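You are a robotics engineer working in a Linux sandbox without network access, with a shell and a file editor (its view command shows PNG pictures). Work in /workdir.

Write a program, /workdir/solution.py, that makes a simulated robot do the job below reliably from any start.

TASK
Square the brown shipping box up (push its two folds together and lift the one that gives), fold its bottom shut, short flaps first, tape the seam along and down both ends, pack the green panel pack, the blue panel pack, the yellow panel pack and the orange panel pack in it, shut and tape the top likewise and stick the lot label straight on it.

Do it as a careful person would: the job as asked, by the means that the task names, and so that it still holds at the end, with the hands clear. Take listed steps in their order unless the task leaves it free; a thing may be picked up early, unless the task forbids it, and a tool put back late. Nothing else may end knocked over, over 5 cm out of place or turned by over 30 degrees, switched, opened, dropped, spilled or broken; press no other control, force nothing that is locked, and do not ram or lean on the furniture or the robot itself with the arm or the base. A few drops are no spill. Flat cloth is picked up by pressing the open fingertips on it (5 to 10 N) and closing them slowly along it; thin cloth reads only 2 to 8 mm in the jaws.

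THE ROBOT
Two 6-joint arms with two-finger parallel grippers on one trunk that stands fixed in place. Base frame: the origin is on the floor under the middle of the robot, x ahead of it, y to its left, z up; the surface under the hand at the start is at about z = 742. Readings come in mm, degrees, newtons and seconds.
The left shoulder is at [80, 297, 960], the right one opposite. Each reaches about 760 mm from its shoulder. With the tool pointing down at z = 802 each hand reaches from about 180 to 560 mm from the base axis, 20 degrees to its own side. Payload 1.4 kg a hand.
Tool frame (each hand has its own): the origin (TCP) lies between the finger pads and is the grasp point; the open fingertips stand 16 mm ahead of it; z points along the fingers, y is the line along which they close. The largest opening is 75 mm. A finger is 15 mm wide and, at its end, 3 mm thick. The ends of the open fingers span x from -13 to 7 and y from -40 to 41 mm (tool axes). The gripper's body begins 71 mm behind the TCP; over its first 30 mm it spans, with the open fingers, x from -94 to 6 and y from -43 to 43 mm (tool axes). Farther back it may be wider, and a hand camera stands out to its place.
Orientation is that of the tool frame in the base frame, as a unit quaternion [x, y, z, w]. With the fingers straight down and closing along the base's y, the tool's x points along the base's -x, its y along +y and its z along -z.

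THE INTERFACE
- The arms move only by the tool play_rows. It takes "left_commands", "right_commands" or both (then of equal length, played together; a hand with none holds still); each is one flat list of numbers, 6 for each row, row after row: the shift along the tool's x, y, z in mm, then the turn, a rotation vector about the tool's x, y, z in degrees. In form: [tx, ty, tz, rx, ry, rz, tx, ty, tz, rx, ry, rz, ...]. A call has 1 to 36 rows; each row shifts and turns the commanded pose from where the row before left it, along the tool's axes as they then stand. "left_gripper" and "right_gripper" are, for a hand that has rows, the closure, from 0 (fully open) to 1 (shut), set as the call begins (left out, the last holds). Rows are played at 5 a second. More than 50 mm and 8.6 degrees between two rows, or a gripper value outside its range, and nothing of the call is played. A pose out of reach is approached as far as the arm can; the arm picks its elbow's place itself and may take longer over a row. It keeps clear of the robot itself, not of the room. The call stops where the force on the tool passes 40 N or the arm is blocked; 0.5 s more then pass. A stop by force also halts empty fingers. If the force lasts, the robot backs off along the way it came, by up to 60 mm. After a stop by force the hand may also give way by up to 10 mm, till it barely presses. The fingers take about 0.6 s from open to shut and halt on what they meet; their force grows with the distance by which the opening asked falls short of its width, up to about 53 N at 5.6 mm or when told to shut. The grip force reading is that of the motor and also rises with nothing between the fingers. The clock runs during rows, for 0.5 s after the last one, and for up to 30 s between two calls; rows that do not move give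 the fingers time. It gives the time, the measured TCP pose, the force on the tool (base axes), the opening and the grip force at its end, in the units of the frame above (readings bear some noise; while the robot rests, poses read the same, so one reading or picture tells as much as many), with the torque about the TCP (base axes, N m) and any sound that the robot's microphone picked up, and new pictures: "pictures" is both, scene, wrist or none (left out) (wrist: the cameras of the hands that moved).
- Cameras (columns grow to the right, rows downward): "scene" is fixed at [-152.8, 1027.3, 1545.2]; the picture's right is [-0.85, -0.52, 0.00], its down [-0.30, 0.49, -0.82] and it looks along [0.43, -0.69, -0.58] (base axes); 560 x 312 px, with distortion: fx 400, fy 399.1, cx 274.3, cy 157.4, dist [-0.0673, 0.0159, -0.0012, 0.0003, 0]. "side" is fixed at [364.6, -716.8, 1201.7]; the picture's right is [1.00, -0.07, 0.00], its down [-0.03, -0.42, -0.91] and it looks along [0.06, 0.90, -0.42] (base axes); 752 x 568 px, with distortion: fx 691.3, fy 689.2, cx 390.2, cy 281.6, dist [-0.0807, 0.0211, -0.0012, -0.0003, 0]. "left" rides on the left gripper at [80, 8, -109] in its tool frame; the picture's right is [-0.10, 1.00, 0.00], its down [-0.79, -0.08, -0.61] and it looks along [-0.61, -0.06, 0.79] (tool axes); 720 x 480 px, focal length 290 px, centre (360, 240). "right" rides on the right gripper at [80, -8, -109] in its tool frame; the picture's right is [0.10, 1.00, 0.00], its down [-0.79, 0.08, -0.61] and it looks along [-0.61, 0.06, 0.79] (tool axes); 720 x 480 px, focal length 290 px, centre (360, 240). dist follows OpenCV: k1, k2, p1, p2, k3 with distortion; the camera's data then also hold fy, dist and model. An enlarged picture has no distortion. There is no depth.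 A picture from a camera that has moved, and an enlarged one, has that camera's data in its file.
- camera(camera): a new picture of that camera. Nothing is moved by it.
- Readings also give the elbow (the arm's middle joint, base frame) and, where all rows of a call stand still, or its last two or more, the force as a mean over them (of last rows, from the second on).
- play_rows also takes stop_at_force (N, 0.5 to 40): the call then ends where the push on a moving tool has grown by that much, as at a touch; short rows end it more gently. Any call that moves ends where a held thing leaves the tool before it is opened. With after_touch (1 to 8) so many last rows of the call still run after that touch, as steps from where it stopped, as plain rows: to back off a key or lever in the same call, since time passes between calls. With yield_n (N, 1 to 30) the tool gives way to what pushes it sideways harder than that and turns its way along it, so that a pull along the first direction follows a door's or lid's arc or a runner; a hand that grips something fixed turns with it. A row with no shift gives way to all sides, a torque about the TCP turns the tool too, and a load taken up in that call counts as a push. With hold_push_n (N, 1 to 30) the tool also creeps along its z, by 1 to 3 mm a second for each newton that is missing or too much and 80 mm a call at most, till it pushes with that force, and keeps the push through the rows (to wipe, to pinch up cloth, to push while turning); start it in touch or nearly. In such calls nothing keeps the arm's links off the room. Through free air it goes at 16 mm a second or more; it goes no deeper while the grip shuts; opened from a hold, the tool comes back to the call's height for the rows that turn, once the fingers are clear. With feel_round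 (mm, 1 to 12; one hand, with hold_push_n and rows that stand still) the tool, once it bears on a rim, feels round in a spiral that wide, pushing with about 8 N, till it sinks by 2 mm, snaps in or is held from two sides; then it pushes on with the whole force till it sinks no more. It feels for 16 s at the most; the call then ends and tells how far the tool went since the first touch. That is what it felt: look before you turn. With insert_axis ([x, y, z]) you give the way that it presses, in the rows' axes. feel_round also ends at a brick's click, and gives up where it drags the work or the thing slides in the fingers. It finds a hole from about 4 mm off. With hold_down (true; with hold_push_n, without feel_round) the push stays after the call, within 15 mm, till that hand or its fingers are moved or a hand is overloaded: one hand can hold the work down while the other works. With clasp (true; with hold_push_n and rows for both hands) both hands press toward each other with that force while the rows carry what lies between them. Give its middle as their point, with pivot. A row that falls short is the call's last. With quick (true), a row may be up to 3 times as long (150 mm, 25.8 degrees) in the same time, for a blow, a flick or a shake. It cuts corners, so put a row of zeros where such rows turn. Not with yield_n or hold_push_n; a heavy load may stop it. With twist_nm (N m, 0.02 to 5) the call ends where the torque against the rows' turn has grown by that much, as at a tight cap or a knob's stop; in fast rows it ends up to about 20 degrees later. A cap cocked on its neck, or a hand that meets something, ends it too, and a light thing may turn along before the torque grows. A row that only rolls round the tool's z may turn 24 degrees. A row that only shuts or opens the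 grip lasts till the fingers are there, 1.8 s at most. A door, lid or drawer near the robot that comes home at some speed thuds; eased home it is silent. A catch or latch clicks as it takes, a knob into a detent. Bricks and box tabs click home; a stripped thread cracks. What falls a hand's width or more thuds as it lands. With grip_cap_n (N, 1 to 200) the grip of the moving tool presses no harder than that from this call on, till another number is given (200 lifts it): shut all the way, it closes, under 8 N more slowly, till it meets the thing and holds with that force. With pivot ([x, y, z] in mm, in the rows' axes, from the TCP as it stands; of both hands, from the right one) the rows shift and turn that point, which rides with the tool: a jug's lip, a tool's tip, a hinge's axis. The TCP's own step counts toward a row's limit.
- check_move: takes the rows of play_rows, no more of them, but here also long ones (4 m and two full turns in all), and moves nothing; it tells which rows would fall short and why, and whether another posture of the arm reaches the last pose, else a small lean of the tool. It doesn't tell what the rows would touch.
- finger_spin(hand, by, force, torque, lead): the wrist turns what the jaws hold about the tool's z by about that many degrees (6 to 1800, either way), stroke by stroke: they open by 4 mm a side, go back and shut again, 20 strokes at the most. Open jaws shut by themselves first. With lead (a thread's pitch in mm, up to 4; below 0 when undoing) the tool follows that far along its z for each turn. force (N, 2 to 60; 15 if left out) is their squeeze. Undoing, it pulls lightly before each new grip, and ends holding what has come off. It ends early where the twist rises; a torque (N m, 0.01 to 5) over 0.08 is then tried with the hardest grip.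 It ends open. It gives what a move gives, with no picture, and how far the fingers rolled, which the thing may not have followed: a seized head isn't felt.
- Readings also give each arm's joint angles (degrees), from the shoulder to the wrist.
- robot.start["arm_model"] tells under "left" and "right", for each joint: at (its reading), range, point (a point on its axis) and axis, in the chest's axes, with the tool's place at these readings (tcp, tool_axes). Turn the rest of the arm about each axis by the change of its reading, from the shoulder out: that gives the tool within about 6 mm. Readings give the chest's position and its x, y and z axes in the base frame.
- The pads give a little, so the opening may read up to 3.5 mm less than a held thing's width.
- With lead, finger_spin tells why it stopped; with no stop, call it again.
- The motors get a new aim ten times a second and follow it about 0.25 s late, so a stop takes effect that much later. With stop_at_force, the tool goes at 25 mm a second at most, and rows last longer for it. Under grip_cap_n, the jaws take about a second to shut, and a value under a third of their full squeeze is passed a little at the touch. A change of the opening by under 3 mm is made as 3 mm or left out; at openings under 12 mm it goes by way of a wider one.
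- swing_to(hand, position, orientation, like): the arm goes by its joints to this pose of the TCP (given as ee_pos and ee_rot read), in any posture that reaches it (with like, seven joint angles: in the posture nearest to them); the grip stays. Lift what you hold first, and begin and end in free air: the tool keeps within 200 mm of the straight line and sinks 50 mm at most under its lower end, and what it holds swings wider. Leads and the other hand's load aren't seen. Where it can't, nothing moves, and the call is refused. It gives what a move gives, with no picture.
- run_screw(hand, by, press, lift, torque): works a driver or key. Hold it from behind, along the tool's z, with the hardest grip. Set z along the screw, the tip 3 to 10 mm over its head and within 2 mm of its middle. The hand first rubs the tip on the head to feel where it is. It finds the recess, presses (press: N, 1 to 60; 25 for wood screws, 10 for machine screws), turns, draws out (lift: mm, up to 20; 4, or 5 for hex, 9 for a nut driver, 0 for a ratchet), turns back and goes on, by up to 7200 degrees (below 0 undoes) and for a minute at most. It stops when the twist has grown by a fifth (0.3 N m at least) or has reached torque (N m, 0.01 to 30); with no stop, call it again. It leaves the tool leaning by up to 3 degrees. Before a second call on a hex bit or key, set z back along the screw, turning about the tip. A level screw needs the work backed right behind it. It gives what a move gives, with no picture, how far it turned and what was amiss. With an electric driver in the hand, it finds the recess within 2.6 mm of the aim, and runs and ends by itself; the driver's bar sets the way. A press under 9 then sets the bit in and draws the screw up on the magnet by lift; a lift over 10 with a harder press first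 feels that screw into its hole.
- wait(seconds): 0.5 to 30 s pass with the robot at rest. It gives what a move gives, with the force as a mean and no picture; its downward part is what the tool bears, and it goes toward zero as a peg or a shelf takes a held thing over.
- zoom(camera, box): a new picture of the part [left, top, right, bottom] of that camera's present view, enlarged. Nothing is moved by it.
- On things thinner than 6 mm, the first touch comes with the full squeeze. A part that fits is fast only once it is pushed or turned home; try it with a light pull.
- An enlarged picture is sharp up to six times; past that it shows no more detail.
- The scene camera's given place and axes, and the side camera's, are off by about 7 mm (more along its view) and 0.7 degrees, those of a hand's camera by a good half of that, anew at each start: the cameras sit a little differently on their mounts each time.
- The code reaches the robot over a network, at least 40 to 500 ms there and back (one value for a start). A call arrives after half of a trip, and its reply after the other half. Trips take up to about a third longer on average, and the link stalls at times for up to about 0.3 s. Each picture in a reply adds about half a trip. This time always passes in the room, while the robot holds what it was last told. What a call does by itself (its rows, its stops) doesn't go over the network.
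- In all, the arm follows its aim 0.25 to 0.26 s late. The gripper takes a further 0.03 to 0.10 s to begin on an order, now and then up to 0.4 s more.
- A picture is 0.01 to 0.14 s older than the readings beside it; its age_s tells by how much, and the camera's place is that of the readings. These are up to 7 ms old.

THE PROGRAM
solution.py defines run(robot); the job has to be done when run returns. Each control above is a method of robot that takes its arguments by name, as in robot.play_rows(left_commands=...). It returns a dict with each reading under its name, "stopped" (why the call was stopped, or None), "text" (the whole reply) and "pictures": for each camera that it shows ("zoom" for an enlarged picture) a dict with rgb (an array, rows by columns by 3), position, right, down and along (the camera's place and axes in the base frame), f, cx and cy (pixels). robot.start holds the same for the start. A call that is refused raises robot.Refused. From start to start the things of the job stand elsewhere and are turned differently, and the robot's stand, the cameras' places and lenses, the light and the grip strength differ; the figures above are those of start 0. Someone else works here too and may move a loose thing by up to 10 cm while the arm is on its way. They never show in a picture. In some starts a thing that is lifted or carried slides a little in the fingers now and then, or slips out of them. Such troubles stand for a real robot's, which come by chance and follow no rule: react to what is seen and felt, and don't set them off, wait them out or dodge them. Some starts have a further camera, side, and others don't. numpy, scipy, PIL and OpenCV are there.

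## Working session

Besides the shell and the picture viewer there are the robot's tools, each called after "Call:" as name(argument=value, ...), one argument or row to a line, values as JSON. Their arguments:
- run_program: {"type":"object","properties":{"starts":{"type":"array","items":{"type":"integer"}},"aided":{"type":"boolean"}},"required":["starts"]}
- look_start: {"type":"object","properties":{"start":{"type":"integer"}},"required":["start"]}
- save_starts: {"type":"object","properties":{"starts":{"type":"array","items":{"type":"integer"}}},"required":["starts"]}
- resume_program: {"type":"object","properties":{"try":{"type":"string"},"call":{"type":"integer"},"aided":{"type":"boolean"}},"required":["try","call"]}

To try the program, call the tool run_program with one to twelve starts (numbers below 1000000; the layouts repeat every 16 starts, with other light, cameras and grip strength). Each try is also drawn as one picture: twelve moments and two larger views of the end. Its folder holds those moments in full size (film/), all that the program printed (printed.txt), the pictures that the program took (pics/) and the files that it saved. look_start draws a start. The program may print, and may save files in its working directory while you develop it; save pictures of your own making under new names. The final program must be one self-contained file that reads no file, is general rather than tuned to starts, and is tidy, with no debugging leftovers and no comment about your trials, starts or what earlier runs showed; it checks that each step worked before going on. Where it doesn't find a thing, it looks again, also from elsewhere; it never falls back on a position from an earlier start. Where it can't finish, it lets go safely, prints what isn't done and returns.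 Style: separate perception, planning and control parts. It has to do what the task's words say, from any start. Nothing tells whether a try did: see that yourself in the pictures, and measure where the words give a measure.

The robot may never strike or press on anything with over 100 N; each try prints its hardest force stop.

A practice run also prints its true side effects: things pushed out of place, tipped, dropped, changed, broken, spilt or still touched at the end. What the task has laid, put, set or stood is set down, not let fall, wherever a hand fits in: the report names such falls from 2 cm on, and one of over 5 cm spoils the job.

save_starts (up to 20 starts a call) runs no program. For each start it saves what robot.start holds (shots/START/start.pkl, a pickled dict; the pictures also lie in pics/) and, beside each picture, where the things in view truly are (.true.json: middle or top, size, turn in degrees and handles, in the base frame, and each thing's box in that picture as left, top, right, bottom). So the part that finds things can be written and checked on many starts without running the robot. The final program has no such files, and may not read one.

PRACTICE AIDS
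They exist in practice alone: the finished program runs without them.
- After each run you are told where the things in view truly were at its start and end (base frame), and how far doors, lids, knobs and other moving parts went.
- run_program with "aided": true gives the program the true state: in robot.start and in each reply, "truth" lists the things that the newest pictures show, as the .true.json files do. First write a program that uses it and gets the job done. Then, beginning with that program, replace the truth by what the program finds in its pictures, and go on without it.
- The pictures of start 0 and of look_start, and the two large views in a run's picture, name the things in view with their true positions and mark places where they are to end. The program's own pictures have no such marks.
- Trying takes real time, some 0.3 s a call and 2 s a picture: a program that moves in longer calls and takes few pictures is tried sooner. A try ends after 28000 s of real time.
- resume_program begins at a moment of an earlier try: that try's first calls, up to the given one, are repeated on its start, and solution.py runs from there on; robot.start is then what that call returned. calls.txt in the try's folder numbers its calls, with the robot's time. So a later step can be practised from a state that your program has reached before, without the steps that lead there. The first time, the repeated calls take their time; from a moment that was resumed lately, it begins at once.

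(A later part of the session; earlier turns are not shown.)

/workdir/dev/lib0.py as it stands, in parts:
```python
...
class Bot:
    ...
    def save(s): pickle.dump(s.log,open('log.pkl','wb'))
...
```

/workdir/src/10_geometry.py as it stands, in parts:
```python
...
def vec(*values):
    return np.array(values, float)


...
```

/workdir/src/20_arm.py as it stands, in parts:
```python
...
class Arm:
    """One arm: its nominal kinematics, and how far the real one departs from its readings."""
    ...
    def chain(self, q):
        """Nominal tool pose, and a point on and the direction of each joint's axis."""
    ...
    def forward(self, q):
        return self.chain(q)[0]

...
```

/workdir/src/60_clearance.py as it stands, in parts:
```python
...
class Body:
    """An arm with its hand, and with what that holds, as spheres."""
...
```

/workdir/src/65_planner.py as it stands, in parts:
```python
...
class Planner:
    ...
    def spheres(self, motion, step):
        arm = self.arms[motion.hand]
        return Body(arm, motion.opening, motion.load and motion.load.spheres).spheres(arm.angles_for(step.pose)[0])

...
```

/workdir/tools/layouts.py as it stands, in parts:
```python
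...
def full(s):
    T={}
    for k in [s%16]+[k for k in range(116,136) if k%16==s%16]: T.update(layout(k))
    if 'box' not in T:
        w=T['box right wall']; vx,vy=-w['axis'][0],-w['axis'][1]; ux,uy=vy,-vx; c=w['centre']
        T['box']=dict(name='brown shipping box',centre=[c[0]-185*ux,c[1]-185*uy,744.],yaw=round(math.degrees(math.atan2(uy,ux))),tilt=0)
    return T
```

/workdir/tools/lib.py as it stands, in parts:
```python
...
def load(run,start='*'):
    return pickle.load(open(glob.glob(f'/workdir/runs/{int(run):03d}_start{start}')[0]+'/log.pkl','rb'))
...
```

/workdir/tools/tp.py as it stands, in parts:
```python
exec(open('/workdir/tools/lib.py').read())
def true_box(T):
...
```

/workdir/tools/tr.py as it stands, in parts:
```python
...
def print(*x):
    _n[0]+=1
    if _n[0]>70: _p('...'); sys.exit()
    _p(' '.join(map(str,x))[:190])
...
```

```bash
cd /workdir && cat src/47_scene.py src/25_things.py; cat tools/lib.py tools/sub.py; cat dev/x_self.py
```

```text
# ======================================================================================
# Perception: the table and what lies on it
# ======================================================================================

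SURVEY_POSTURES = [[-15, -8, 103, 85, 90, -15], [-15, 10, 87, 70, 88, -10], [35, 16, 80, 82, 90, 22], [40, -6, 103, 84, 90, 40]]
FURNITURE = [Block(Pose((500, 0, TABLE_Z - 100)), (1400, 2400, 200)), Block(Pose((0, 0, 860)), (300, 860, 100))]
NOT_YET_SEEN = [Block(Pose((615, 0, 885), turn(EY, CARD_LEAN)), (12, 1460, 340)), Block(Pose((500, 0, 790)), (700, 1400, 100))]


class Scene(dict):
    """The loose things by name, the table's outline and the fixed obstacles."""

    def __init__(self):
        super().__init__((thing.name, thing) for thing in (sleeve(spread=0), tape_gun(), lot_label(), *map(pack, PACK_COLOURS)))
        self.fixed, self.table = FURNITURE + NOT_YET_SEEN, None

    def put(self, thing, pose):
        self[thing.name], thing.pose = thing, pose
        return thing

    def blocks(self, *without):
        return self.fixed + [block for name, thing in self.items() if thing.pose and name not in without for block in thing.blocks()]

    def inset(self, points):
        """How far the outermost of these points lies inside the table's edge."""
        return min(cv2.pointPolygonTest(self.table, (float(x), float(y)), True) for x, y, *_ in points)


def find_card(points):
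    """The leaning instruction card, as the plane that most of the scene points above the table lie on."""
    points = points[(points[:, 2] > TABLE_Z + 20) & (points[:, 2] < TABLE_Z + 300) & (np.abs(points[:, 1]) < 600)]
    most, card = 0, None
    for yaw in range(-35, 36):
        R = turn(EZ, yaw) @ turn(EY, CARD_LEAN)
        depth, across, _ = (points @ R).T
        near = np.abs(depth - np.arange(-100, 500, 3)[:, None]) < 5
        on = near[near.sum(1).argmax()]
        if on.sum() > most:
            middle = R @ vec(depth[on].mean(), np.percentile(across[on], (2, 98)).mean(), 0)
            most, card = on.sum(), Pose(middle + R[:, 2] * (TABLE_Z - middle[2]) / R[2, 2], R)
    if most < 30:
        raise Failure('the instruction card is not found')
    return Block(card, (60, CARD_WIDTH + 30, CARD_HEIGHT), (28, 0, CARD_HEIGHT / 2))


def find_table(views):
    """The outline of the table top, as a convex polygon."""
    green = cv2.morphologyEx((Chart.votes(views, 'table', TABLE_Z) > .2).astype(np.uint8), cv2.MORPH_OPEN, np.ones((3, 3)))
    count, labels = cv2.connectedComponents(green)
    pieces = [Chart.points(0)[labels == k][:, :2] for k in range(1, count)]
    pieces = [piece for piece in pieces if len(piece) > 100 and np.abs(piece[:, 1]).min() < 500]
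    if not pieces:
        raise Failure('the table is not found')
    return cv2.convexHull(np.vstack(pieces).astype(np.float32))[:, 0]


def recognise(thing, views):
    """Looks for a thing where it was, then round about, anywhere and in its other forms; gives it and its sighting, or None."""
    guesses, found = [], []
    if thing.pose:
        sighting = fit_shape(thing.shape, views, at_height(thing.pose, thing.z))
        if sighting.sound(.8):
            return thing, sighting
        guesses = [sighting.pose] + [thing.pose.moved(70 * level(bearing)) for bearing in range(0, 360, 60)]
        found = [(thing, sighting)]
    for form in [thing] + [variant() for variant in thing.variants]:
        found.append((form, search_shape(form.shape, views, form.z, form.yaws, guesses)))
        if found[-1][1].sound(.8):
            break

    def trust(item):
        return item[1].share - .04 * (item[0] is not thing) - (.1 if thing.pose and thing.pose.gap(item[1].pose)[0] > 120 else 0)
    return max((item for item in found if item[1].sound() and trust(item) > .6), key=trust, default=None)


def height_error(scene, views):
    """By how much the calibrated arms see the things on the table too high."""
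    free = ON_TABLE + (0, 0, 5, 0, 0, 0)
    return float(np.median([fit_shape(thing.shape, views, thing.pose, free).pose.p[2] - thing.z for thing in scene.values()]))


TAPE_CONTRAST = .08


def patch_tint(view, centre, u, v):
    """The hue of a small rectangle with these half sides, or None where it is hidden or seen edge on."""
    points = centre + np.array([a * u + b * v for a in np.linspace(-1, 1, 9) for b in np.linspace(-1, 1, 9)])
    if view.sample(view.clear, points).min() > .9 and unit(view.pose.p - centre) @ unit(np.cross(u, v)) > .15:
        return np.array([np.median(view.sample(tint, points)) for tint in view.tints[:2]])


def tape_contrasts(box, views):
    """How the hue along the tape's way, from one end wall to the other, differs from the card beside it; NaN where unseen."""
    stations = [((x, 0, 2), EX) for x in np.linspace(-96, 96, 9)] + [((end * HALF_LENGTH, 0, -24), -end * EZ) for end in (-1, 1)]
    contrasts = []
    for point, along in stations:
        rows = [[patch_tint(view, box @ (point + EY * y), box.R @ along * 9, box.R[:, 1] * 9) for y in (-12, 12, -44, 44)] for view in views]
        contrasts.append(max((np.linalg.norm(row[k] - row[k + 2]) for row in rows for k in (0, 1)
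                              if row[k] is not None and row[k + 2] is not None), default=np.nan))
    return np.array(contrasts)


def moved_to(thing, views):
    """The new place of a thing, if these views show that it has been shifted."""
    sighting = fit_shape(thing.shape, views, thing.pose)
    if not sighting.sound(.7, 5):
        sighting = search_shape(thing.shape, views, thing.z, thing.yaws)
    return at_height(sighting.pose, thing.z) if sighting.sound(.8) and 18 < thing.pose.gap(sighting.pose)[0] < 130 else None


def shows_pack(view, thing, pose):
    """Whether a pack's colour shows round the edge of its top, as it would with the pack at this pose."""
    points = pose @ (np.array(list(itertools.product(np.linspace(-.42, .42, 15), (-.39, -.33, .33, .39), [0]))) * thing.bulk[0][0])
    return view.sample(view.masks['table' if thing.name == 'green' else thing.name], points).mean() > .35


def label_twist(label, views, expected):
    """How a pinched label is shifted and turned in its plane from this pose; None if it is not seen there."""
    pinch = Pose(LABEL_PINCH)
    sighting = max((fit_shape(label.shape, views, expected @ pinch @ Pose(R=turn(EZ, twist) @ turn(EX, -4)) @ pinch.inv(), vec(8, 8, 4, 6, 4, 10))
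                    for twist in (0, -10, 10)), key=lambda sighting: sighting.share)
    offset = expected.inv() @ sighting.pose
    return flat_pose(offset.p * (1, 1, 0), offset.yaw) if sighting.share > .55 else None


# ======================================================================================
# The things of the job
# ======================================================================================

# The flat or lying box has its frame on the mat under the middle of the lower long wall, the standing box in the
# middle of its upper rim; x runs along the long walls to the robot's right.
HALF_LENGTH, HALF_WIDTH, WALL, FLAP, BOARD = 113.0, 78.0, 101.0, 76.0, 3.5
LONG_WALL, SHORT_WALL, HALF_SLEEVE = 220.0, 150.0, WALL / 2 + FLAP
SHORT_HINGE, LONG_HINGE = 111.5, 76.5
UPRIGHT_RIM, UPTURNED_RIM = MAT_Z + WALL + 1, MAT_Z + WALL + FLAP
PACK_COLOURS = ('green', 'blue', 'yellow', 'orange')
MOVABLE = ('tape gun', *PACK_COLOURS)
PACK_SIZES = ((82, 46, 40), (82, 40, 46), (46, 40, 82))      # as it lies, fallen on its side, standing on end
LABEL_SIZE, LABEL_Z = (60, 90, 0), 815.0      # the label's y runs from its free end into the feeder
LABEL_PINCH = vec(0, -35, 0)
GUN_Z = 769.0       # the gun's frame lies in the middle of its handle, with x toward its nose
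GUN_HUB, GUN_ROLLER = vec(130, 27, 0), vec(231, -32, 0)
CARD_LEAN, CARD_WIDTH, CARD_HEIGHT = 31.0, 440.0, 330.0


def title(name):
    return name + ' panel pack' * (name in PACK_COLOURS)


def cuboid(size, centre=(0, 0, 0)):
    return np.array(list(itertools.product((-.5, .5), repeat=3))) * size + centre


def disc(radius, centre):
    return np.array([radius * level(a) for a in range(0, 360, 20)]) + centre


class Block:
    """A box-shaped obstacle."""

    def __init__(self, pose, size, centre=(0, 0, 0)):
        self.pose, self.half = pose @ Pose(centre), np.asarray(size, float) / 2

    def corners(self):
        return self.pose @ cuboid(2 * self.half)


class Shape:
    """How a thing looks: `layers(*joints)` gives its convex parts, as arrays of corners, for each colour."""

    def __init__(self, layers, joints=(), spreads=()):
        self.layers = layers if callable(layers) else partial(dict, layers)
        self.joints, self.spreads = np.array(joints, float), np.array(spreads, float)


def sleeve_layers(angle):
    wall = cuboid((LONG_WALL + BOARD * sind(angle), 2 * HALF_SLEEVE, BOARD), (0, 0, BOARD / 2))
    return {'card': [np.vstack([wall, wall + SHORT_WALL * vec(cosd(angle), 0, sind(angle)) + EZ * BOARD])]}


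def box_layers(depth, shear, *flaps):
    """The standing box with this shear and these angles of its left, right, near and far flaps."""
    parts = [cuboid((LONG_WALL + BOARD, SHORT_WALL + 2 * BOARD, depth), (0, 0, -depth / 2))]
    for inward, angle in zip((EX, -EX, EY, -EY), flaps):
        width, hinge = (SHORT_WALL, -inward * LONG_WALL / 2 - EZ * 4) if inward[0] else (LONG_WALL, -inward * LONG_HINGE)
        frame = Pose(hinge, axes(EZ * cosd(angle) + inward * sind(angle), np.cross(EZ, inward)))
        parts.append(frame @ cuboid((width - 6, BOARD, FLAP), (0, 0, FLAP / 2)))
    return {'card': [part + np.outer(part[:, 1], (sind(shear), cosd(shear) - 1, 0)) for part in parts]}


class Thing:
    """A loose thing: how it looks and lies, its bulk as blocks and as spheres in its own frame, and where it is."""

    def __init__(self, name, shape, z, yaws, bulk, spheres=None, weight=0, centre=(0, 0, 0), variants=()):
        self.name, self.shape, self.z, self.yaws, self.bulk = name, shape, z, yaws, bulk
        self.spheres, self.weight, self.centre, self.variants = spheres, weight, centre, variants
        self.pose, self.source, self.joints = None, None, shape.joints

    def blocks(self, pose=None):
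        return [Block(pose or self.pose, size, centre) for size, centre in self.bulk]


def placed_spheres(pose, spheres):
    return np.column_stack([pose @ spheres[:, :3], spheres[:, 3]])


def sleeve(angle=2.0, spread=40):
    """The box lying on a long wall, its end walls raised by this angle."""
    lean, height = SHORT_WALL * cosd(angle), SHORT_WALL * sind(angle) + 2 * BOARD
    bulk = [((LONG_WALL + abs(lean) + 2 * BOARD, 2 * HALF_SLEEVE, height), (lean / 2, 0, height / 2))]
    return Thing('box', Shape(sleeve_layers, [angle], [spread]), MAT_Z, range(-135, -44, 5), bulk,
                 variants=[partial(sleeve, other) for other in (2, 30, 60, 90) if spread])


def standing_box(rim, short=0, long=0, spread=25):
    """The box standing with its upper rim at this height and its upper flaps folded in by these angles."""
    depth, above = rim - MAT_Z, FLAP * cosd(min(short, long)) + 1
    shape = Shape(partial(box_layers, depth), [0, short, short, long, long], [3] + [spread] * 4)
    bulk = [((2 * HALF_LENGTH, 2 * HALF_WIDTH, depth + above), (0, 0, (above - depth) / 2))]
    return Thing('box', shape, rim, range(-160, 20, 6), bulk,
                 variants=[partial(standing_box, rim, *flaps) for flaps in ((0, 0), (70, 48), (90, 90))])


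def pack(colour, size=PACK_SIZES[0]):
    """A pack about the middle of its top; the green one stands out from the table by that face alone."""
    length, width, height = size
    layers = {colour: [cuboid((length, width, 0)) if colour == 'green' else cuboid(size, (0, 0, -height / 2))]}
    if size == PACK_SIZES[0]:
        layers['white'] = [cuboid((73, 19, 0))]
    centres = np.vstack([cuboid(vec(*size) - 22), cuboid((0, width - 22, height - 22))[:4]]) - EZ * height / 2
    return Thing(colour, Shape(layers), TABLE_Z + height, range(0, 180, 10), [(size, (0, 0, -height / 2))],
                 np.column_stack([centres, [14] * 12]), .8, (0, 0, -height / 2),
                 [partial(pack, colour, other) for other in PACK_SIZES if other != size])


def tape_gun():
    handle = np.vstack([cuboid((126, 21, 22)), cuboid((119, 14, 30))]) + EX * 5.5
    bulk = [((130, 24, 44), (5, 0, -7)), ((40, 56, 30), (55, 4, -14)), ((108, 108, 58), GUN_HUB), ((62, 70, 56), (214, -10, -1))]
    spheres = ([(x, 0, 0, 18) for x in (-45, -20, 5, 30, 55)] + [(x, y, z, 16) for x, y in ((200, -10), (232, -28)) for z in (-16, 0, 16)]
               + [(*(GUN_HUB + 30 * level(a) + EZ * z), 24) for a in range(0, 360, 60) for z in (-8, 8)])
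    return Thing('tape gun', Shape({'red': [handle, disc(36, GUN_HUB + EZ * 24)]}), GUN_Z, range(0, 360, 6), bulk,
                 np.array(spheres, float), 4.4, (102, 15, -2))


def lot_label():
    """The label, with the feeder that it lies on as part of its bulk."""
    return Thing('lot label', Shape({'white': [cuboid(LABEL_SIZE)]}), LABEL_Z, range(-180, 0, 10),
                 [((122, 120, 75), (0, 38, -38)), ((60, 90, 2), (0, 0, 0))],
                 np.array([(x, y, -4, 17) for x in (-15, 15) for y in (-28, 0, 28)], float))


# offline helpers: exec the src modules, load logs, build Views
import glob,pickle,sys,os,json,time
for _f in sorted(glob.glob('/workdir/src/*.py')): exec(compile(open(_f).read(),_f,'exec'))
np.set_printoptions(precision=1, suppress=True, linewidth=200)
from PIL import Image
def load(run,start='*'):
    return pickle.load(open(glob.glob(f'/workdir/runs/{int(run):03d}_start{start}')[0]+'/log.pkl','rb'))
def arms_of(errors):
    arms={h:Arm(h) for h in HANDS}
    for h in HANDS: arms[h].errors=np.array(errors[h],float)
    return arms
def views_of(log,arms=None):
    """{call: View} for hand pictures and their zooms"""
    arms=arms or arms_of(log[-1]['errors']); out={}; last=None
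    for k,e in enumerate(log):
        if 'left_joint angles' in e: last=e
        elif last is None: last=e['read']
        for c,p in (e.get('pictures') or {}).items():
            h=c if c in HANDS else None
            if c=='zoom':
                h=[h for h in HANDS if np.linalg.norm(np.array(p['position'])-last[h+'_ee_pos'])<150]; h=h[0] if h else None
            if h: out[(e.get('n',k),c)]=View(p,arms[h],np.array(last[h+'_joint angles'])[[0,1,3,4,5,6]],last[h+'_width'])
    for a in arms.values():
        g=[v.rgb[400:450,200:500].mean((0,1)) for (n,c),v in out.items() if v.arm is a and c!='zoom']
        if g: a.grey=np.mean(g,0)
    return out
def ortho(view,frame,xr,yr,res=.5):
    xs=np.arange(*xr,res); ys=np.arange(yr[1],yr[0],-res); X,Y=np.meshgrid(xs,ys)
    px,d=view.project(frame@np.stack([X,Y,0*X],-1)); px[d<5]=-10
    return cv2.remap(view.rgb,px.astype(np.float32),None,cv2.INTER_LINEAR)
def grid(img,xr,yr,res=.5,step=20):
    img=img.copy()
    for x in range(int(np.ceil(xr[0]/step))*step,int(xr[1]),step):
        c=int((x-xr[0])/res); img[::3,c]=(0,255,255); cv2.putText(img,str(x),(c+1,10),0,.33,(255,255,0))
    for y in range(int(np.ceil(yr[0]/step))*step,int(yr[1]),step):
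        r=int((yr[1]-y)/res)-1; img[r,::3]=(0,255,255); cv2.putText(img,str(y),(0,r-1),0,.33,(255,255,0))
    return img
def sheet(imgs,cols,out='/workdir/view/m.png',w=None):
    if w: imgs=[cv2.resize(i,(w,int(i.shape[0]*w/i.shape[1])),interpolation=cv2.INTER_AREA) for i in imgs]
    imgs=[np.dstack([i]*3) if i.ndim==2 else i for i in imgs]
    H=max(i.shape[0] for i in imgs); W=max(i.shape[1] for i in imgs); rows=-(-len(imgs)//cols)
    M=np.zeros((H*rows,W*cols,3),np.uint8)
    for k,i in enumerate(imgs): M[H*(k//cols):H*(k//cols)+i.shape[0],W*(k%cols):W*(k%cols)+i.shape[1]]=i
    Image.fromarray(M).save(out)
def triangulate(pairs):
    A=np.zeros((3,3)); b=np.zeros(3)
    for v,px in pairs:
        d=v.rays(px); P=np.eye(3)-np.outer(d,d); A+=P; b+=P@v.pose.p
    p=np.linalg.solve(A,b); return p,[round(float(np.linalg.norm(v.project(p)[0]-px)),1) for v,px in pairs]
def draw(view,shape,s,img=None,col=(255,0,255)):
    img=view.rgb.copy() if img is None else img
    for parts in shape.layers(*s.joints).values():
        for p in parts:
            px,d=view.project(s.pose@p)
            if d.min()>10: cv2.polylines(img,[cv2.convexHull(np.round(px*8).astype(np.int32))],True,col,1,cv2.LINE_AA,3)
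    return img
MC=dict(table=(0,70,40),grey=(110,110,110),green=(0,255,0),card=(200,160,110),red=(255,0,0),orange=(255,128,0),yellow=(255,255,0),blue=(0,80,255),white=(255,255,255))
def classes(v):
    im=np.zeros_like(v.rgb)
    for k,c in MC.items(): im[v.masks[k]>0]=c
    im[v.clear==0]//=3; return im
import io,zlib
class Spy: pass
def thaw(b,reading=None):
    class U(pickle.Unpickler):
        def persistent_load(s,n): return reading if n=='<reading>' else None if n[0]=='<' else globals()[n]
    return U(io.BytesIO(zlib.decompress(b))).load()
def entry(log,n): return [e for e in log if e['n']==n][0] if n>=0 else log[n]
def job_at(log,n): e=entry(log,n); return thaw(e['job'],e)
def pics(log,lo=0,hi=9999,arms=None):
    """new-style log -> list of Views (with .n, .truth)"""
    arms=arms or job_at(log,-1).rig.arms; out=[]
    for e in log:
        for v in e['views'] if lo<=e['n']<=hi else ():
            out.append(View(dict(v['picture'],rgb=cv2.imdecode(v['picture']['rgb'],1)),arms[v['hand']],v['q'],v['opening'],v['torques'],v['screens'].astype(float))); out[-1].n=e['n']; out[-1].truth=e['truth']
    return out
def tagged(v,img=None):
    img=(v.rgb if img is None else img).copy(); cv2.putText(img,'%d %s'%(v.n,v.arm.hand[0]),(5,470),0,1,(255,255,0),2); return img
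def sub(p,a,b):
    import glob
    p=glob.glob('/workdir/src/%s*'%p)[0] if '/' not in p else p; s=open(p).read(); assert s.count(a)==1,(p,s.count(a),a); open(p,'w').write(s.replace(a,b))
def swap(p,start,end,new):
    """replace from `start` up to (not including) `end`"""
    import glob
    p=glob.glob('/workdir/src/%s*'%p)[0] if '/' not in p else p; s=open(p).read(); assert s.count(start)==1,(p,s.count(start),start); a=s.index(start); b=s.index(end,a+1) if end else len(s); open(p,'w').write(s[:a]+new+s[b:])
def main(job):
    rig=job.rig; rnd=np.random.default_rng(1); out=[]
    for hand in sorted(HANDS, key=lambda hand: -SIDE[hand] * rig.tool(hand).p[1]):
        rig.sweep({hand:[vec(0,5,105,70,90,0)]})
    for k in range(420):
        hand='left'; arm=rig.arms[hand]
        while True:
            q=vec(rnd.uniform(-40,85),rnd.uniform(-25,45),rnd.uniform(115,155),0,rnd.uniform(55,125),rnd.uniform(-110,110)); q[3]=rnd.uniform(125,215)-q[1]-q[2]
            p=arm.forward(q); c=Body(arm,75).spheres(q)[:59]
            if not(abs(q[3])<80 and 745<p.p[2]<1100 and 150<(c[:,0]-c[:,3]).min()<200): continue
            poses=[p.moved(-EX*5*i) for i in range(30)]; ok=[]
            for x in poses:
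                qq=arm.inverse(x)[0]
                if min((qq-JOINT_RANGE[:,0]).min(),(JOINT_RANGE[:,1]-qq).min())<1: break
                ok.append(x)
            if len(ok)>8: break
        mid=[arm.forward(rig.asked(hand)+(q-rig.asked(hand))*t) for t in (.2,.4,.6,.8)]
        allp=[rig.aim[hand]]+mid+ok
        rows=[float(x) for a,b in zip(allp,allp[1:]) for s in [a.inv()@b] for x in (*s.p,*to_rotvec(s.R))]
        try: r=SPY.r.check_move(**{hand+'_commands':rows})
        except Exception as e: r={'text':'EXC '+str(e)}
        out.append(([arm.inverse(x)[0] for x in allp],r['text'],rig.opening(hand)))
        if k==280: rig.grip(hand,0)
    pickle.dump(out,open('self.pkl','wb')); print(out[0][1][:120])
```

```bash
cd /workdir && cat > /tmp/a.py <<'E'
exec(open('/workdir/tools/lib.py').read())
import re,collections
D=pickle.load(open('runs/074_start3/self.pkl','rb'))
C=collections.Counter()
for qs,t,o in D:
    C[re.sub(r'[\d,. ]+\d','#',t)[:200]]+=1
for k,v in C.most_common(12): print(v,k)
print(D[0][1]); print(D[1][1])
E
python3 /tmp/a.py
```

```text
227 left hand would fall short: row# (row#: the arm would meet the robot's body; short by# mm and# degrees; no clear posture reaches the last pose from here)
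127 every row is in reach
26 left hand would fall short: row# (row#: the arm would meet the robot's body; short by# mm and# degrees; no clear posture reaches the last pose from here; it does with the tool turned by [-#, -#] degre
13 left hand would fall short: row# (row#: the arm would meet the robot's body; short by# mm and# degrees; no clear posture reaches the last pose from here; it does with the tool turned by [-#] degrees a
12 left hand would fall short: row# (row#: the arm would meet the robot's body; short by# mm and# degrees; no clear posture reaches the last pose from here; it does with the tool turned by [#] degrees ab
10 left hand would fall short: row# (row#: the arm would meet the robot's body; short by# mm and# degrees; no clear posture reaches the last pose from here; it does with the tool turned by [-#, -#, -#] d
5 left hand would fall short: row# (row#: the arm would meet the robot's body; short by# mm and# degrees; no clear posture reaches the last pose from here; it does with the tool turned by [#, -#] degree
left hand would fall short: row 14, 15, 16, 17, 18, 19, 20, 21, 22, 23, 24, 25, 26, 27, 28, 29, 30, 31, 32, 33, 34 (row 14: the arm would meet the robot's body; short by 4.0 mm and 0.0 degrees; no clear posture reaches the last pose from here)
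left hand would fall short: row 14, 15, 16, 17, 18, 19, 20, 21, 22, 23, 24, 25, 26, 27, 28, 29, 30, 31, 32, 33, 34 (row 14: the arm would meet the robot's body; short by 4.0 mm and 0.0 degrees; no clear posture reaches the last pose from here)
```

```bash
cd /workdir && cat > /tmp/a.py <<'E'
exec(open('/workdir/tools/lib.py').read())
import re,collections
D=pickle.load(open('runs/074_start3/self.pkl','rb'))
arm=Arm('left'); hit=[]; free=[]
for qs,t,o in D:
    m=re.search(r'\(row (\d+): .*?short by ([\d.]+)',t)
    if not m: free+= [(q,o) for q in qs[5:]]; continue
    r=int(m.group(1)); sh=float(m.group(2))
    if r<=5: continue
    free+=[(q,o) for q in qs[5:r-1]]
    q=qs[r]+(qs[r-1]-qs[r])*sh/5
    hit.append((q,o))
print(len(hit),len(free))
pickle.dump((hit,free),open('/tmp/hf.pkl','wb'))
rows=[]
for q,o in hit:
    s=Body(arm,round(o)).spheres(q); 
    k=np.argmin((s[:,0]-s[:,3])[:-13]); rows.append((k,*(s[k,:3]-(s[k,3],0,0)),*q))
rows=np.array(rows)
# picture: y-z position of rearmost point with x value
img=np.full((900,1400,3),255,np.uint8)
for r in rows:
    cv2.putText(img,'%d'%r[1],(int((r[2]+150)*2),int((1250-r[3])*1.7)),0,.4,(255,0,0) if r[0]>=56 else (0,120,0) if r[0]>=53 else (0,0,255) if r[0]>=38 else (0,0,0))
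for y in range(-100,550,100): cv2.putText(img,'y%d'%y,(int((y+150)*2),15),0,.5,(0,0,0))
for z in range(750,1250,50): cv2.putText(img,'z%d'%z,(0,int((1250-z)*1.7)),0,.5,(0,0,0))
Image.fromarray(img).save('view/m.png')
print(collections.Counter(rows[:,0].astype(int)).most_common())
E
python3 /tmp/a.py
```

```text
277 6668
[(np.int64(57), 137), (np.int64(60), 42), (np.int64(15), 15), (np.int64(20), 13), (np.int64(34), 11), (np.int64(1), 11), (np.int64(61), 11), (np.int64(38), 9), (np.int64(37), 8), (np.int64(18), 8), (np.int64(47), 4), (np.int64(49), 3), (np.int64(19), 2), (np.int64(40), 2), (np.int64(52), 1)]
```

View /workdir/view/m.png

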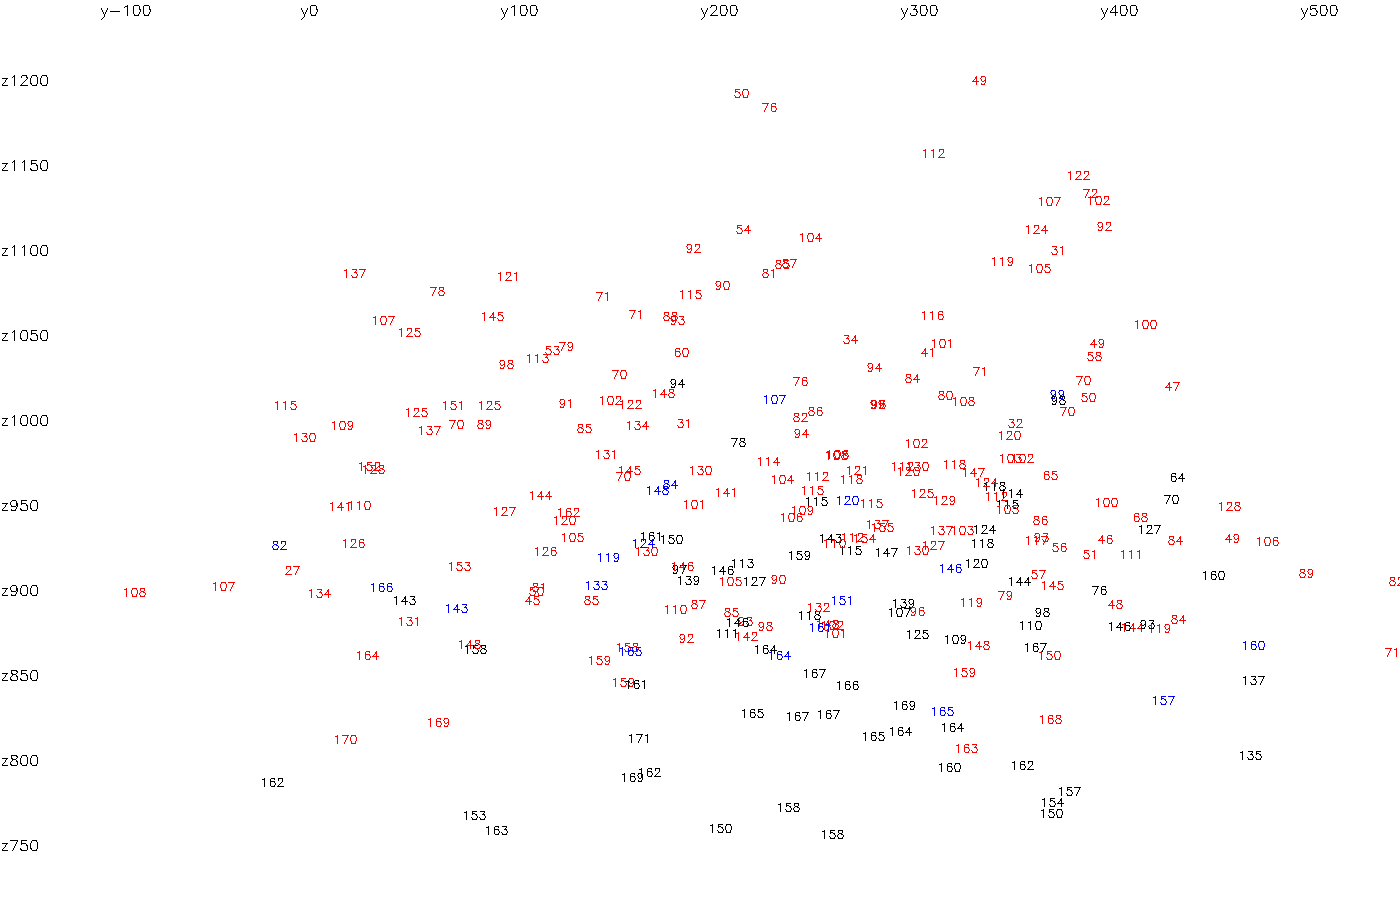

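```bash
cd /workdir && cat > /tmp/b.py <<'E'
exec(open('/workdir/tools/lib.py').read())
from scipy.optimize import least_squares
hit,free=pickle.load(open('/tmp/hf.pkl','rb'))
arm=Arm('left')
def pre(L):
    S=np.array([Body(arm,round(o)).spheres(q)[:-13] for q,o in L]); P=np.array([arm.chain(q)[1] for q,o in L]); return S,P
H=pre(hit); F=pre(free[::3])
def seg(S,a,b):
    d=(b-a)[:,None]; t=np.clip(((S[...,:3]-a[:,None])*d).sum(-1)/(d*d).sum(-1),0,1)
    return np.linalg.norm(S[...,:3]-a[:,None]-t[...,None]*d,axis=-1)
def gaps(p,SP):
    S,P=SP; r=S[...,3].copy(); r[:,57]+=p[8]; r[:,58:]+=p[9]; r[:,38:53]+=p[10]
    out=np.abs(S[...,:3]-(0,0,(p[1]+p[2])/2))-(p[0],p[3],(p[2]-p[1])/2)
    g1=(np.linalg.norm(np.maximum(out,0),axis=-1)+np.minimum(out.max(-1),0)-r).min(1)-p[4]
    n=len(S); g2=(seg(S,np.tile((60,300,800.),(n,1)),np.tile((60,300,p[6]),(n,1)))-r).min(1)-p[5]
    g3=(seg(S,P[:,1],P[:,2])-r).min(1)-p[7]
    return np.array([g1,g2,g3])
def res(p): return np.r_[gaps(p,H).min(0),.3*np.minimum(gaps(p,F).min(0),0)]
p0=np.array([150,810,890,430,15,60,950,50,0,0,0.])
r=least_squares(res,p0,loss='soft_l1',f_scale=4); p=r.x; print(p)
g=gaps(p,H); print(np.percentile(g.min(0),[0,2,10,25,50,75,90,98,100]),np.bincount(g.argmin(0)))
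print(np.percentile(gaps(p,F).min(0),[0,.5,2,5]))
for k in np.argsort(-g.min(0))[:14]: print(g[:,k],hit[k][0],hit[k][1])
for q,o in [([9.2,-26,155.2,47.1,89.9,100.5],66),([24.1,-30.1,144.2,46.1,86,20.4],66),([37.7,-17.1,148,44.7,91.6,-46.7],66),([-26.1,17.1,136.8,54.7,64.1,-4.4],75),([-21.9,-11.4,158.9,-7.7,76.8,-10.1],75),([55.9,-4.1,158.5,-7.3,100.4,-79.3],75)]:
    print(gaps(p,pre([(np.array(q),o)]))[:,0])
E
python3 /tmp/b.py
```

```text
[ 194.4  765.5  884.9  458.8  -29.3  -32.  2516.2   49.3   -5.7   -9.5   -4.9]
[-17.8 -12.9  -4.8  -2.7  -0.3   3.6   6.6  11.1  17.8] [188   0  89]
[-18.3  -8.9  -0.2   3.2]
[34.9 94.4 17.8] [ 33.9 -41.5 160.7  24.3 112.1  22.7] 0.0
[43.1 92.4 14.6] [ 36.2 -42.5 160.4  18.7 131.4   8.3] 75.1
[ 48.7 109.2  13.4] [-56.3 -39.3 149.9  30.2  77.1  15.8] 75.1
[ 63.7 109.5  13.2] [-27.  -33.3 152.8  27.   96.2  15.8] 0.0
[ 11.5 299.6 158. ] [ 49.3  28.9 125.9  23.3 118.9  85.2] 0.0
[ 11.2 105.9  13.8] [-30.4  -8.6 149.   30.1  84.2  14. ] 75.1
[10.9 74.1 16.1] [-11.1  13.  151.9  23.5  88.2   2.2] 0.0
[ 10.3 227.8 155.5] [ 40.6  29.1 127.4  36.7 113.3  86.6] 75.1
[ 10.2 175.3  71.4] [ 59.1   2.7 158.2 -25.1 105.2 -73. ] 75.1
[ 10.2 116.3  45.3] [ 30.6  -7.2 158.7   5.5  62.9  13.9] 0.0
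[117.8  94.8   9.5] [ -0.4 -44.  146.   34.7  60.2   7.6] 75.1
[ 87.7 103.9   9.3] [-35.7 -32.1 144.8  37.1  60.8   7.8] 75.1
[ 27.3 109.8   9.3] [-37.7 -24.6 143.3  40.5 107.2  19. ] 0.0
[ 92.1 107.9   9.1] [-21.1 -31.4 145.1  35.2  74.6   7.6] 75.1
[ -3.9 116.   33.5]
[44.8 97.9  5.9]
[ -2.3 142.1  51.2]
[ -3.3 105.1  -0.9]
[  5.4 155.9  68.7]
[ -7.5 166.9  70.1]
```

```bash
cd /workdir && cat > /tmp/b.py <<'E'
exec(open('/workdir/tools/lib.py').read())
from scipy.optimize import least_squares
hit,free=pickle.load(open('/tmp/hf.pkl','rb'))
arm=Arm('left')
def pre(L):
    S=np.array([Body(arm,round(o)).spheres(q)[:-13] for q,o in L]); P=np.array([arm.chain(q)[1] for q,o in L]); T=[arm.forward(q) for q,o in L]; return S,P,np.array([t.R for t in T]),np.array([t.p for t in T])
H=pre(hit); F=pre(free[::3])
def seg(S,a,b):
    d=(b-a)[:,None]; t=np.clip(((S[...,:3]-a[:,None])*d).sum(-1)/(d*d).sum(-1),0,1)
    return np.linalg.norm(S[...,:3]-a[:,None]-t[...,None]*d,axis=-1)
def gaps(p,SP,who=False):
    S,P,R,t=SP; S=S.copy(); r=S[...,3]; r[:,57]+=p[8]; r[:,58:]+=p[9]; r[:,38:53]+=p[10]
    S[:,57,:3]+=R@vec(p[5],0,p[6])
    out=np.abs(S[...,:3]-(0,0,(p[1]+p[2])/2))-(p[0],p[3],(p[2]-p[1])/2)
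    g1=(np.linalg.norm(np.maximum(out,0),axis=-1)+np.minimum(out.max(-1),0)-r)-p[4]
    g3=(seg(S,P[:,1],P[:,2])-r)-p[7]
    g2=np.linalg.norm(S[...,:3]-P[:,1:2]-(0,0,p[12]),axis=-1)-r-p[11]
    G=np.array([g1,g2,g3])
    return G.argmin(2) if who else G.min(2)
def res(p): return np.r_[gaps(p,H).min(0),.3*np.minimum(gaps(p,F).min(0),0),(p[4]-8)*3]
p0=np.array([155,790,860,430,8,0,0,50,0,0,0.,60,0])
r=least_squares(res,p0,loss='soft_l1',f_scale=4); p=r.x; print(p)
g=gaps(p,H); print(np.percentile(g.min(0),[0,2,10,25,50,75,90,98,100]),np.bincount(g.argmin(0)))
print(np.percentile(gaps(p,F).min(0),[0,.5,2,5]))
w=gaps(p,H,1)
for k in np.argsort(-g.min(0))[:8]: print(g[:,k],w[:,k],hit[k][0],hit[k][1])
for q,o in [([9.2,-26,155.2,47.1,89.9,100.5],66),([24.1,-30.1,144.2,46.1,86,20.4],66),([37.7,-17.1,148,44.7,91.6,-46.7],66),([-26.1,17.1,136.8,54.7,64.1,-4.4],75),([-21.9,-11.4,158.9,-7.7,76.8,-10.1],75),([55.9,-4.1,158.5,-7.3,100.4,-79.3],75)]:
    print(gaps(p,pre([(np.array(q),o)]))[:,0],arm.forward(np.array(q)).p)
E
python3 /tmp/b.py
```

```text
[  156.2   799.8   851.5   425.9     9.1    -2.8    -6.8    36.9    -1.1 -3921.3    -4.1    50.     -2.6]
[-13.8  -8.6  -4.4  -2.5  -0.2   2.9   5.1   7.4  12.4] [182  83  12]
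[-8.7 -3.8 -0.1  3.1]
[12.4 32.9 47.6] [57 57 57] [ 30.6  -7.2 158.7   5.5  62.9  13.9] 0.0
[ 10.1 121.4 134.3] [15 52 52] [ 59.1   2.7 158.2 -25.1 105.2 -73. ] 75.1
[10.1 77.2 90.7] [47 57 57] [-46.3   5.8 147.1  28.3 104.6 -47.8] 0.0
[21.4 13.7  9. ] [20 57 57] [-38.   -8.6 136.   60.1  83.2   7.6] 0.0
[90.  13.7  8.5] [20 57 57] [-54.4 -32.1 134.5  61.   67.3  -7.2] 0.0
[  7.8 108.9 122.1] [15 52 52] [ 41.7   2.7 156.4  -5.3  83.2 -73.6] 75.1
[89.1  7.  14.4] [ 0 10 57] [ 65.5 -43.6 137.9  86.  110.  -17.6] 0.0
[  7.  170.7 184.7] [57 36 52] [ 40.6  29.1 127.4  36.7 113.3  86.6] 75.1
[-3.9 31.4 45.7] [206.6 232.1 849.7]
[55.5  4.  15.7] [211.4 202.8 904.5]
[-2.4 45.9 58.7] [205.1 234.1 856.3]
[-3.4  5.1 10.3] [192.1 287.3 842.1]
[ 4.1 76.2 90.8] [322.2 372.6 834.9]
[ -7.6 101.8 114.7] [276.5 109.6 830.9]
```

```bash
cd /workdir && cat tools/tp.py; cat dev/harness.py; ls runs | tail -20; python3 tools/tp.py 073 79 | tail -32
```

```text
exec(open('/workdir/tools/lib.py').read())
def true_box(T):
    b=T['box']; mid=(np.array(b['centre'])+T['box back wall']['centre'])/2
    return flat_pose(mid+EZ*50.5,wrap(b['yaw']+60,180)-60)
# tp.py RUN START [from to]: taping trace
L=load(sys.argv[1],sys.argv[2]); lo,hi=map(int,(sys.argv[3:5] or (0,9999)))
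for e in L[:-1]:
    if 'lay_tape' in e['where'] and lo<=e['n']<=hi and e['what']=='play_rows':
        j=job_at(L,e['n']); g=j.rig; T=e['truth']; B=true_box(T); S=j.scene['box'].pose; end='bottom' if e['step']==4 else 'top'; d=S.inv()@B.p
        o='%d %-7s box %.0f,%.0f,%.0f y%.0f t%.0f F%.0f/%.0f'%(e['n'],e['where'][-1][:7],*d,wrap(B.yaw-S.yaw),T['box']['tilt'],T[f'box front {end} flap']['now'],T[f'box back {end} flap']['now'])
        if 'right_commands' in e['args'] and g.loads['right']:
            gun=g.tool('right')@g.loads['right'].grip.inv(); G=B.inv()@gun
            o+=' R %.0f,%.0f,%.0f sw%.0f skew%.0f/%.0f F%.0f,%.0f,%.0f'%(*G@GUN_ROLLER,np.degrees(np.arctan2(-G.R[0,0],-G.R[2,0])),np.degrees(G.R[0,2]),np.degrees(G.R[2,2]),*(-np.array(e['right_force'])@B.R))
        if 'left_commands' in e['args']: o+=' L %.0f,%.0f,%.0f F%.0f,%.0f,%.0f lean%.0f'%(*B.inv()@(g.tool('left')@FINGERTIP),*(-np.array(e['left_force'])@B.R),np.degrees(np.arccos(-g.tool('left').R[2,2])))
        print(o,'gap%.0f'%apart(g.spheres('left'),g.spheres('right')),str(e.get('heard') or '')[:30],*[s[:40] for s in e['say'] if s.startswith(('overs','need','load'))])


# ---------------------------------------------------------------- development harness
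import pickle, time, traceback, io, sys, zlib
np.set_printoptions(precision=1, suppress=True, linewidth=200)
class _P(pickle.Pickler):
    def persistent_id(s,o):
        if isinstance(o,Spy): return '<robot>'
        if isinstance(o,dict) and 'left_ee_pos' in o: return '<reading>'
        if isinstance(o,View): return '<view>'
        n=getattr(o,'__name__',None) if callable(o) else None
        return n if n and globals().get(n) is o else None
def freeze(o):
    f=io.BytesIO(); _P(f).dump(o); return zlib.compress(f.getvalue())
def thaw(b,spy=None,reading=None):
    class U(pickle.Unpickler):
        def persistent_load(s,n): return spy if n=='<robot>' else reading if n=='<reading>' else None if n=='<view>' else globals()[n]
    return U(io.BytesIO(zlib.decompress(b))).load()
class Spy:
    def __init__(s,robot):
        s.r=robot; s.start=robot.start; s.Refused=robot.Refused; s.n=0; s.log=[]; s.truth={}; s.cpu=time.process_time(); s.job=None
        if RESUME: s.n=RESUME['n']; s.truth=RESUME['truth']
        s.note(robot.start,'start',{})
    def note(s,r,what,kw):
        for t in r.get('truth') or []:
            k=t['name'].replace('brown shipping ','')
            if s.truth.get(k)!=t: s.truth[k]=t
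        e={k:v for k,v in {**(s.job.rig.reading if s.job and what in('camera','zoom') else {}),**r}.items() if k not in('truth','pictures','text','arm_model') and 'chest' not in k}
        f=sys._getframe(); where=[]
        while f:
            if f.f_globals is globals() and f.f_code.co_name not in("note","call","f","run",'persist','play','follow','move','sweep','<lambda>','w','<module>','<listcomp>'): where.append(f.f_code.co_name)
            f=f.f_back
        e.update(n=s.n,what=what,truth=dict(s.truth),fresh=[t['name'].replace('brown shipping ','') for t in r.get('truth') or []],args={k:(len(v)//6 if 'commands' in k else v) for k,v in kw.items()},where=where[::-1],say=[],views=[])
        s.log.append(e)
    def snap(s):
        if s.job: s.log[-1].update(job=freeze(s.job),step=s.step)
    def __getattr__(s,name):
        def f(**kw):
            cpu=time.process_time()-s.cpu
            if 'job' not in s.log[-1]: s.snap()
            r=getattr(s.r,name)(**kw); s.n+=1; s.note(r,name,kw); s.log[-1]['cpu']=cpu; s.cpu=time.process_time()
            return r
        return f
def say(*a): SPY.log[-1]['say'].append(' '.join(str(round(x,2) if isinstance(x,float) else x) for x in a))
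def _tap(owner,name,after):
    old=owner[name] if isinstance(owner,dict) else getattr(owner,name)
    def w(*a,**k):
        r=old(*a,**k); after(r,*a,**k); return r
    owner.__setitem__(name,w) if isinstance(owner,dict) else setattr(owner,name,w)
def _keep(r,v,picture,arm,q,opening,torques=0,screens=()):
    if type(SPY.r).__name__=='Mock': return
    jpg=cv2.imencode('.jpg',v.rgb,[cv2.IMWRITE_JPEG_QUALITY,93,cv2.IMWRITE_JPEG_SAMPLING_FACTOR,cv2.IMWRITE_JPEG_SAMPLING_FACTOR_444])[1]
    SPY.log[-1]['views'].append(dict(picture=dict(picture,rgb=jpg),hand=arm.hand,q=q,opening=opening,torques=torques,screens=np.float32(screens)))
def _print(*a): say('PRINT',*a); sys.stdout.write('[%d] %s\n'%(SPY.n,' '.join(map(str,a))[:130]))
def run(robot):
    global SPY, print
    SPY=spy=Spy(robot); print=_print
    _tap(View,'__init__',_keep)
    if robot.start.get('truth'): _tap(Rig,'look',lambda r,*a:spy.step and spy.camera(camera='scene'))
    _tap(globals(),'recognise',lambda r,t,*a,**k:say('see',t.name,*((r[1].pose.p,round(r[1].pose.yaw,1),r[1].joints,'share',float(r[1].share),'doubt',float(r[1].doubt)) if r else('NOT FOUND',))))
    _tap(globals(),'fit_shape',lambda r,*a,**k:sys._getframe(2).f_code.co_name.startswith(('confirm','check')) and say('conf',r.pose.p,round(r.pose.yaw,1),r.joints,'share',float(r.share),'doubt',float(r.doubt)))
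    _tap(globals(),'need',lambda r,c,score,what,*a:say('need',what,float(score)))
    _tap(Rig,'overshoot',lambda r,g,h:say('overshoot',h,float(r)))
    _tap(Worker,'check_load',lambda r,w,h:say('load',r.grip.p,to_rotvec(r.grip.R@DOWN.T)))
    job=thaw(RESUME['job'],spy,dict(RESUME['read'],text='')) if RESUME else Job(spy)
    spy.job=job; steps=job.steps(); spy.step=FIRST if FIRST is not None else RESUME['step'] if RESUME else 0
    try:
        if 'main' in globals(): return main(job)
        while spy.step<min(len(steps),LAST+1):
            say('STEP',spy.step,steps[spy.step][0]); spy.snap()
            job.persist(steps[spy.step][1]); spy.step+=1
        spy.snap()
        print('reached step',spy.step,'t',job.rig.reading['time'])
    except Exception as e:
        say(traceback.format_exc()[-1500:] if not isinstance(e,Failure) else '')
        print('EXC step',spy.step,repr(e)[:100]); print([f'{f.name}:{f.lineno}' for f in traceback.extract_tb(e.__traceback__)][-5:])
        if type(robot).__name__=='Mock' and not isinstance(e,Failure): raise
    finally:
        if 'job' not in spy.log[-1]: spy.snap()
        pickle.dump(spy.log,open('log.pkl','wb'))
068_start43
068_start44
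068_start46
069_start46
070_start57
070_start58
070_start59
070_start62
071_start62
072_start64
072_start71
072_start75
072_start78
073_start67
073_start69
073_start72
073_start79
073_start80
073_start94
074_start3
209 roll_on box -2,2,-0 y-0 t90 F90/90 R 111,3,20 sw9 skew-0/-1 F-0,-0,-2 gap146 rip overshoot right -5.05
210 roll_on box -2,2,-0 y-0 t90 F90/90 R 56,3,21 sw4 skew-1/-1 F-2,-0,-3 gap91 rip
211 lay_tap box -2,2,-0 y-0 t90 F90/90 L -57,-3,32 F1,1,1 lean30 gap89 
212 travel  box -2,2,-0 y-0 t90 F90/90 L -37,58,36 F-1,-1,-2 lean59 gap84 
213 lay_tap box -2,2,-0 y-0 t90 F90/90 L -41,57,8 F0,1,-14 lean59 gap86 
214 lay_tap box -2,2,-0 y-0 t90 F90/90 R -85,2,23 sw-36 skew-1/-1 F-0,1,-3 gap22 rip, rip, rip, rip, rip, rip
215 lay_tap box -2,2,-0 y-0 t90 F90/90 R -95,1,21 sw-38 skew-0/-1 F-1,1,4 gap19 
216 roll_on box 9,3,-0 y3 t90 F90/90 R -124,3,-9 sw-49 skew-4/0 F3,-2,4 gap29 rip overshoot right 9.95
217 roll_on box 19,4,-0 y4 t90 F90/90 R -160,8,-37 sw-35 skew-4/-0 F-2,1,3 gap35 rip, snap
218 lay_tap box 19,4,-0 y4 t90 F90/90 L -59,55,27 F1,0,0 lean59 gap38 
219 travel  box 19,4,-0 y4 t90 F90/90 L -392,169,87 F-1,0,1 lean0 gap124 
220 lay_tap box 19,4,-0 y4 t90 F90/90 R -171,10,49 sw-35 skew-4/-0 F-0,-1,5 gap106 
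459 travel  box -1,2,0 y0 t90 F49/53 L -58,-2,87 F-2,-0,-0 lean30 gap314 
460 lay_tap box -1,2,0 y0 t90 F90/90 L -72,-3,6 F3,-0,-14 lean27 gap302 
461 grip    box -1,2,0 y0 t90 F90/90 L -71,-4,6 F2,-1,-13 lean28 gap313 
462 travel  box -1,2,0 y0 t90 F90/90 R 188,26,123 sw-4 skew3/-16 F-1,0,4 gap203 
463 travel  box -1,2,0 y0 t90 F90/90 R 151,-1,-42 sw10 skew0/-0 F0,-0,4 gap207 
464 look    box -1,2,0 y0 t90 F90/90 R 152,-1,-42 sw10 skew-0/-0 F-0,1,3 gap207 
466 roll_on box -1,2,0 y0 t90 F90/90 R 125,-2,-46 sw10 skew0/-0 F-5,-0,5 gap179 rip overshoot right 1.45
467 roll_on box -1,2,0 y0 t90 F90/90 R 126,-4,-16 sw10 skew-0/0 F-0,1,5 gap174 snap, rip
468 roll_on box -1,2,0 y0 t90 F90/90 R 127,-23,-19 sw7 skew-4/5 F-2,2,4 gap172 rip, rip overshoot right 32.97
469 roll_on box -1,2,0 y0 t90 F90/90 R 122,-26,-39 sw-4 skew-10/5 F-8,-1,4 gap116 
470 lay_tap box -56,2,0 y-8 t90 F90/90 L -4,-3,31 F1,-1,1 lean30 gap92 
471 travel  box -57,2,0 y-8 t90 F90/90 L 7,55,32 F1,1,-1 lean54 gap127 
472 lay_tap box -57,2,0 y-8 t90 F90/90 L 5,54,7 F-2,1,-14 lean54 gap123 
473 lay_tap box -61,-2,0 y-17 t90 F90/90 R 101,-51,1 sw-55 skew0/10 F-11,-1,-0 gap56 snap
474 lay_tap box -61,-2,0 y-17 t90 F90/90 R -34,-6,21 sw-37 skew16/-1 F-1,1,2 gap16 rip
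475 roll_on box -61,-2,0 y-17 t90 F90/90 R -9,-12,20 sw-56 skew10/-1 F1,0,-2 gap24 rip, rip overshoot right 51.34
476 roll_on box -61,-2,0 y-17 t90 F90/90 R -74,14,25 sw-35 skew16/-10 F-1,-0,-3 gap7 rip, rip
477 lay_tap box -61,-2,0 y-17 t90 F90/90 L 1,61,28 F-0,-1,0 lean54 gap16 
478 travel  box -78,-5,0 y-17 t90 F90/90 L -337,35,162 F1,-2,-2 lean0 gap119 
479 lay_tap box -78,-5,0 y-17 t90 F90/90 R -67,-13,50 sw-35 skew16/-1 F-0,1,6 gap105 snap, rip
```

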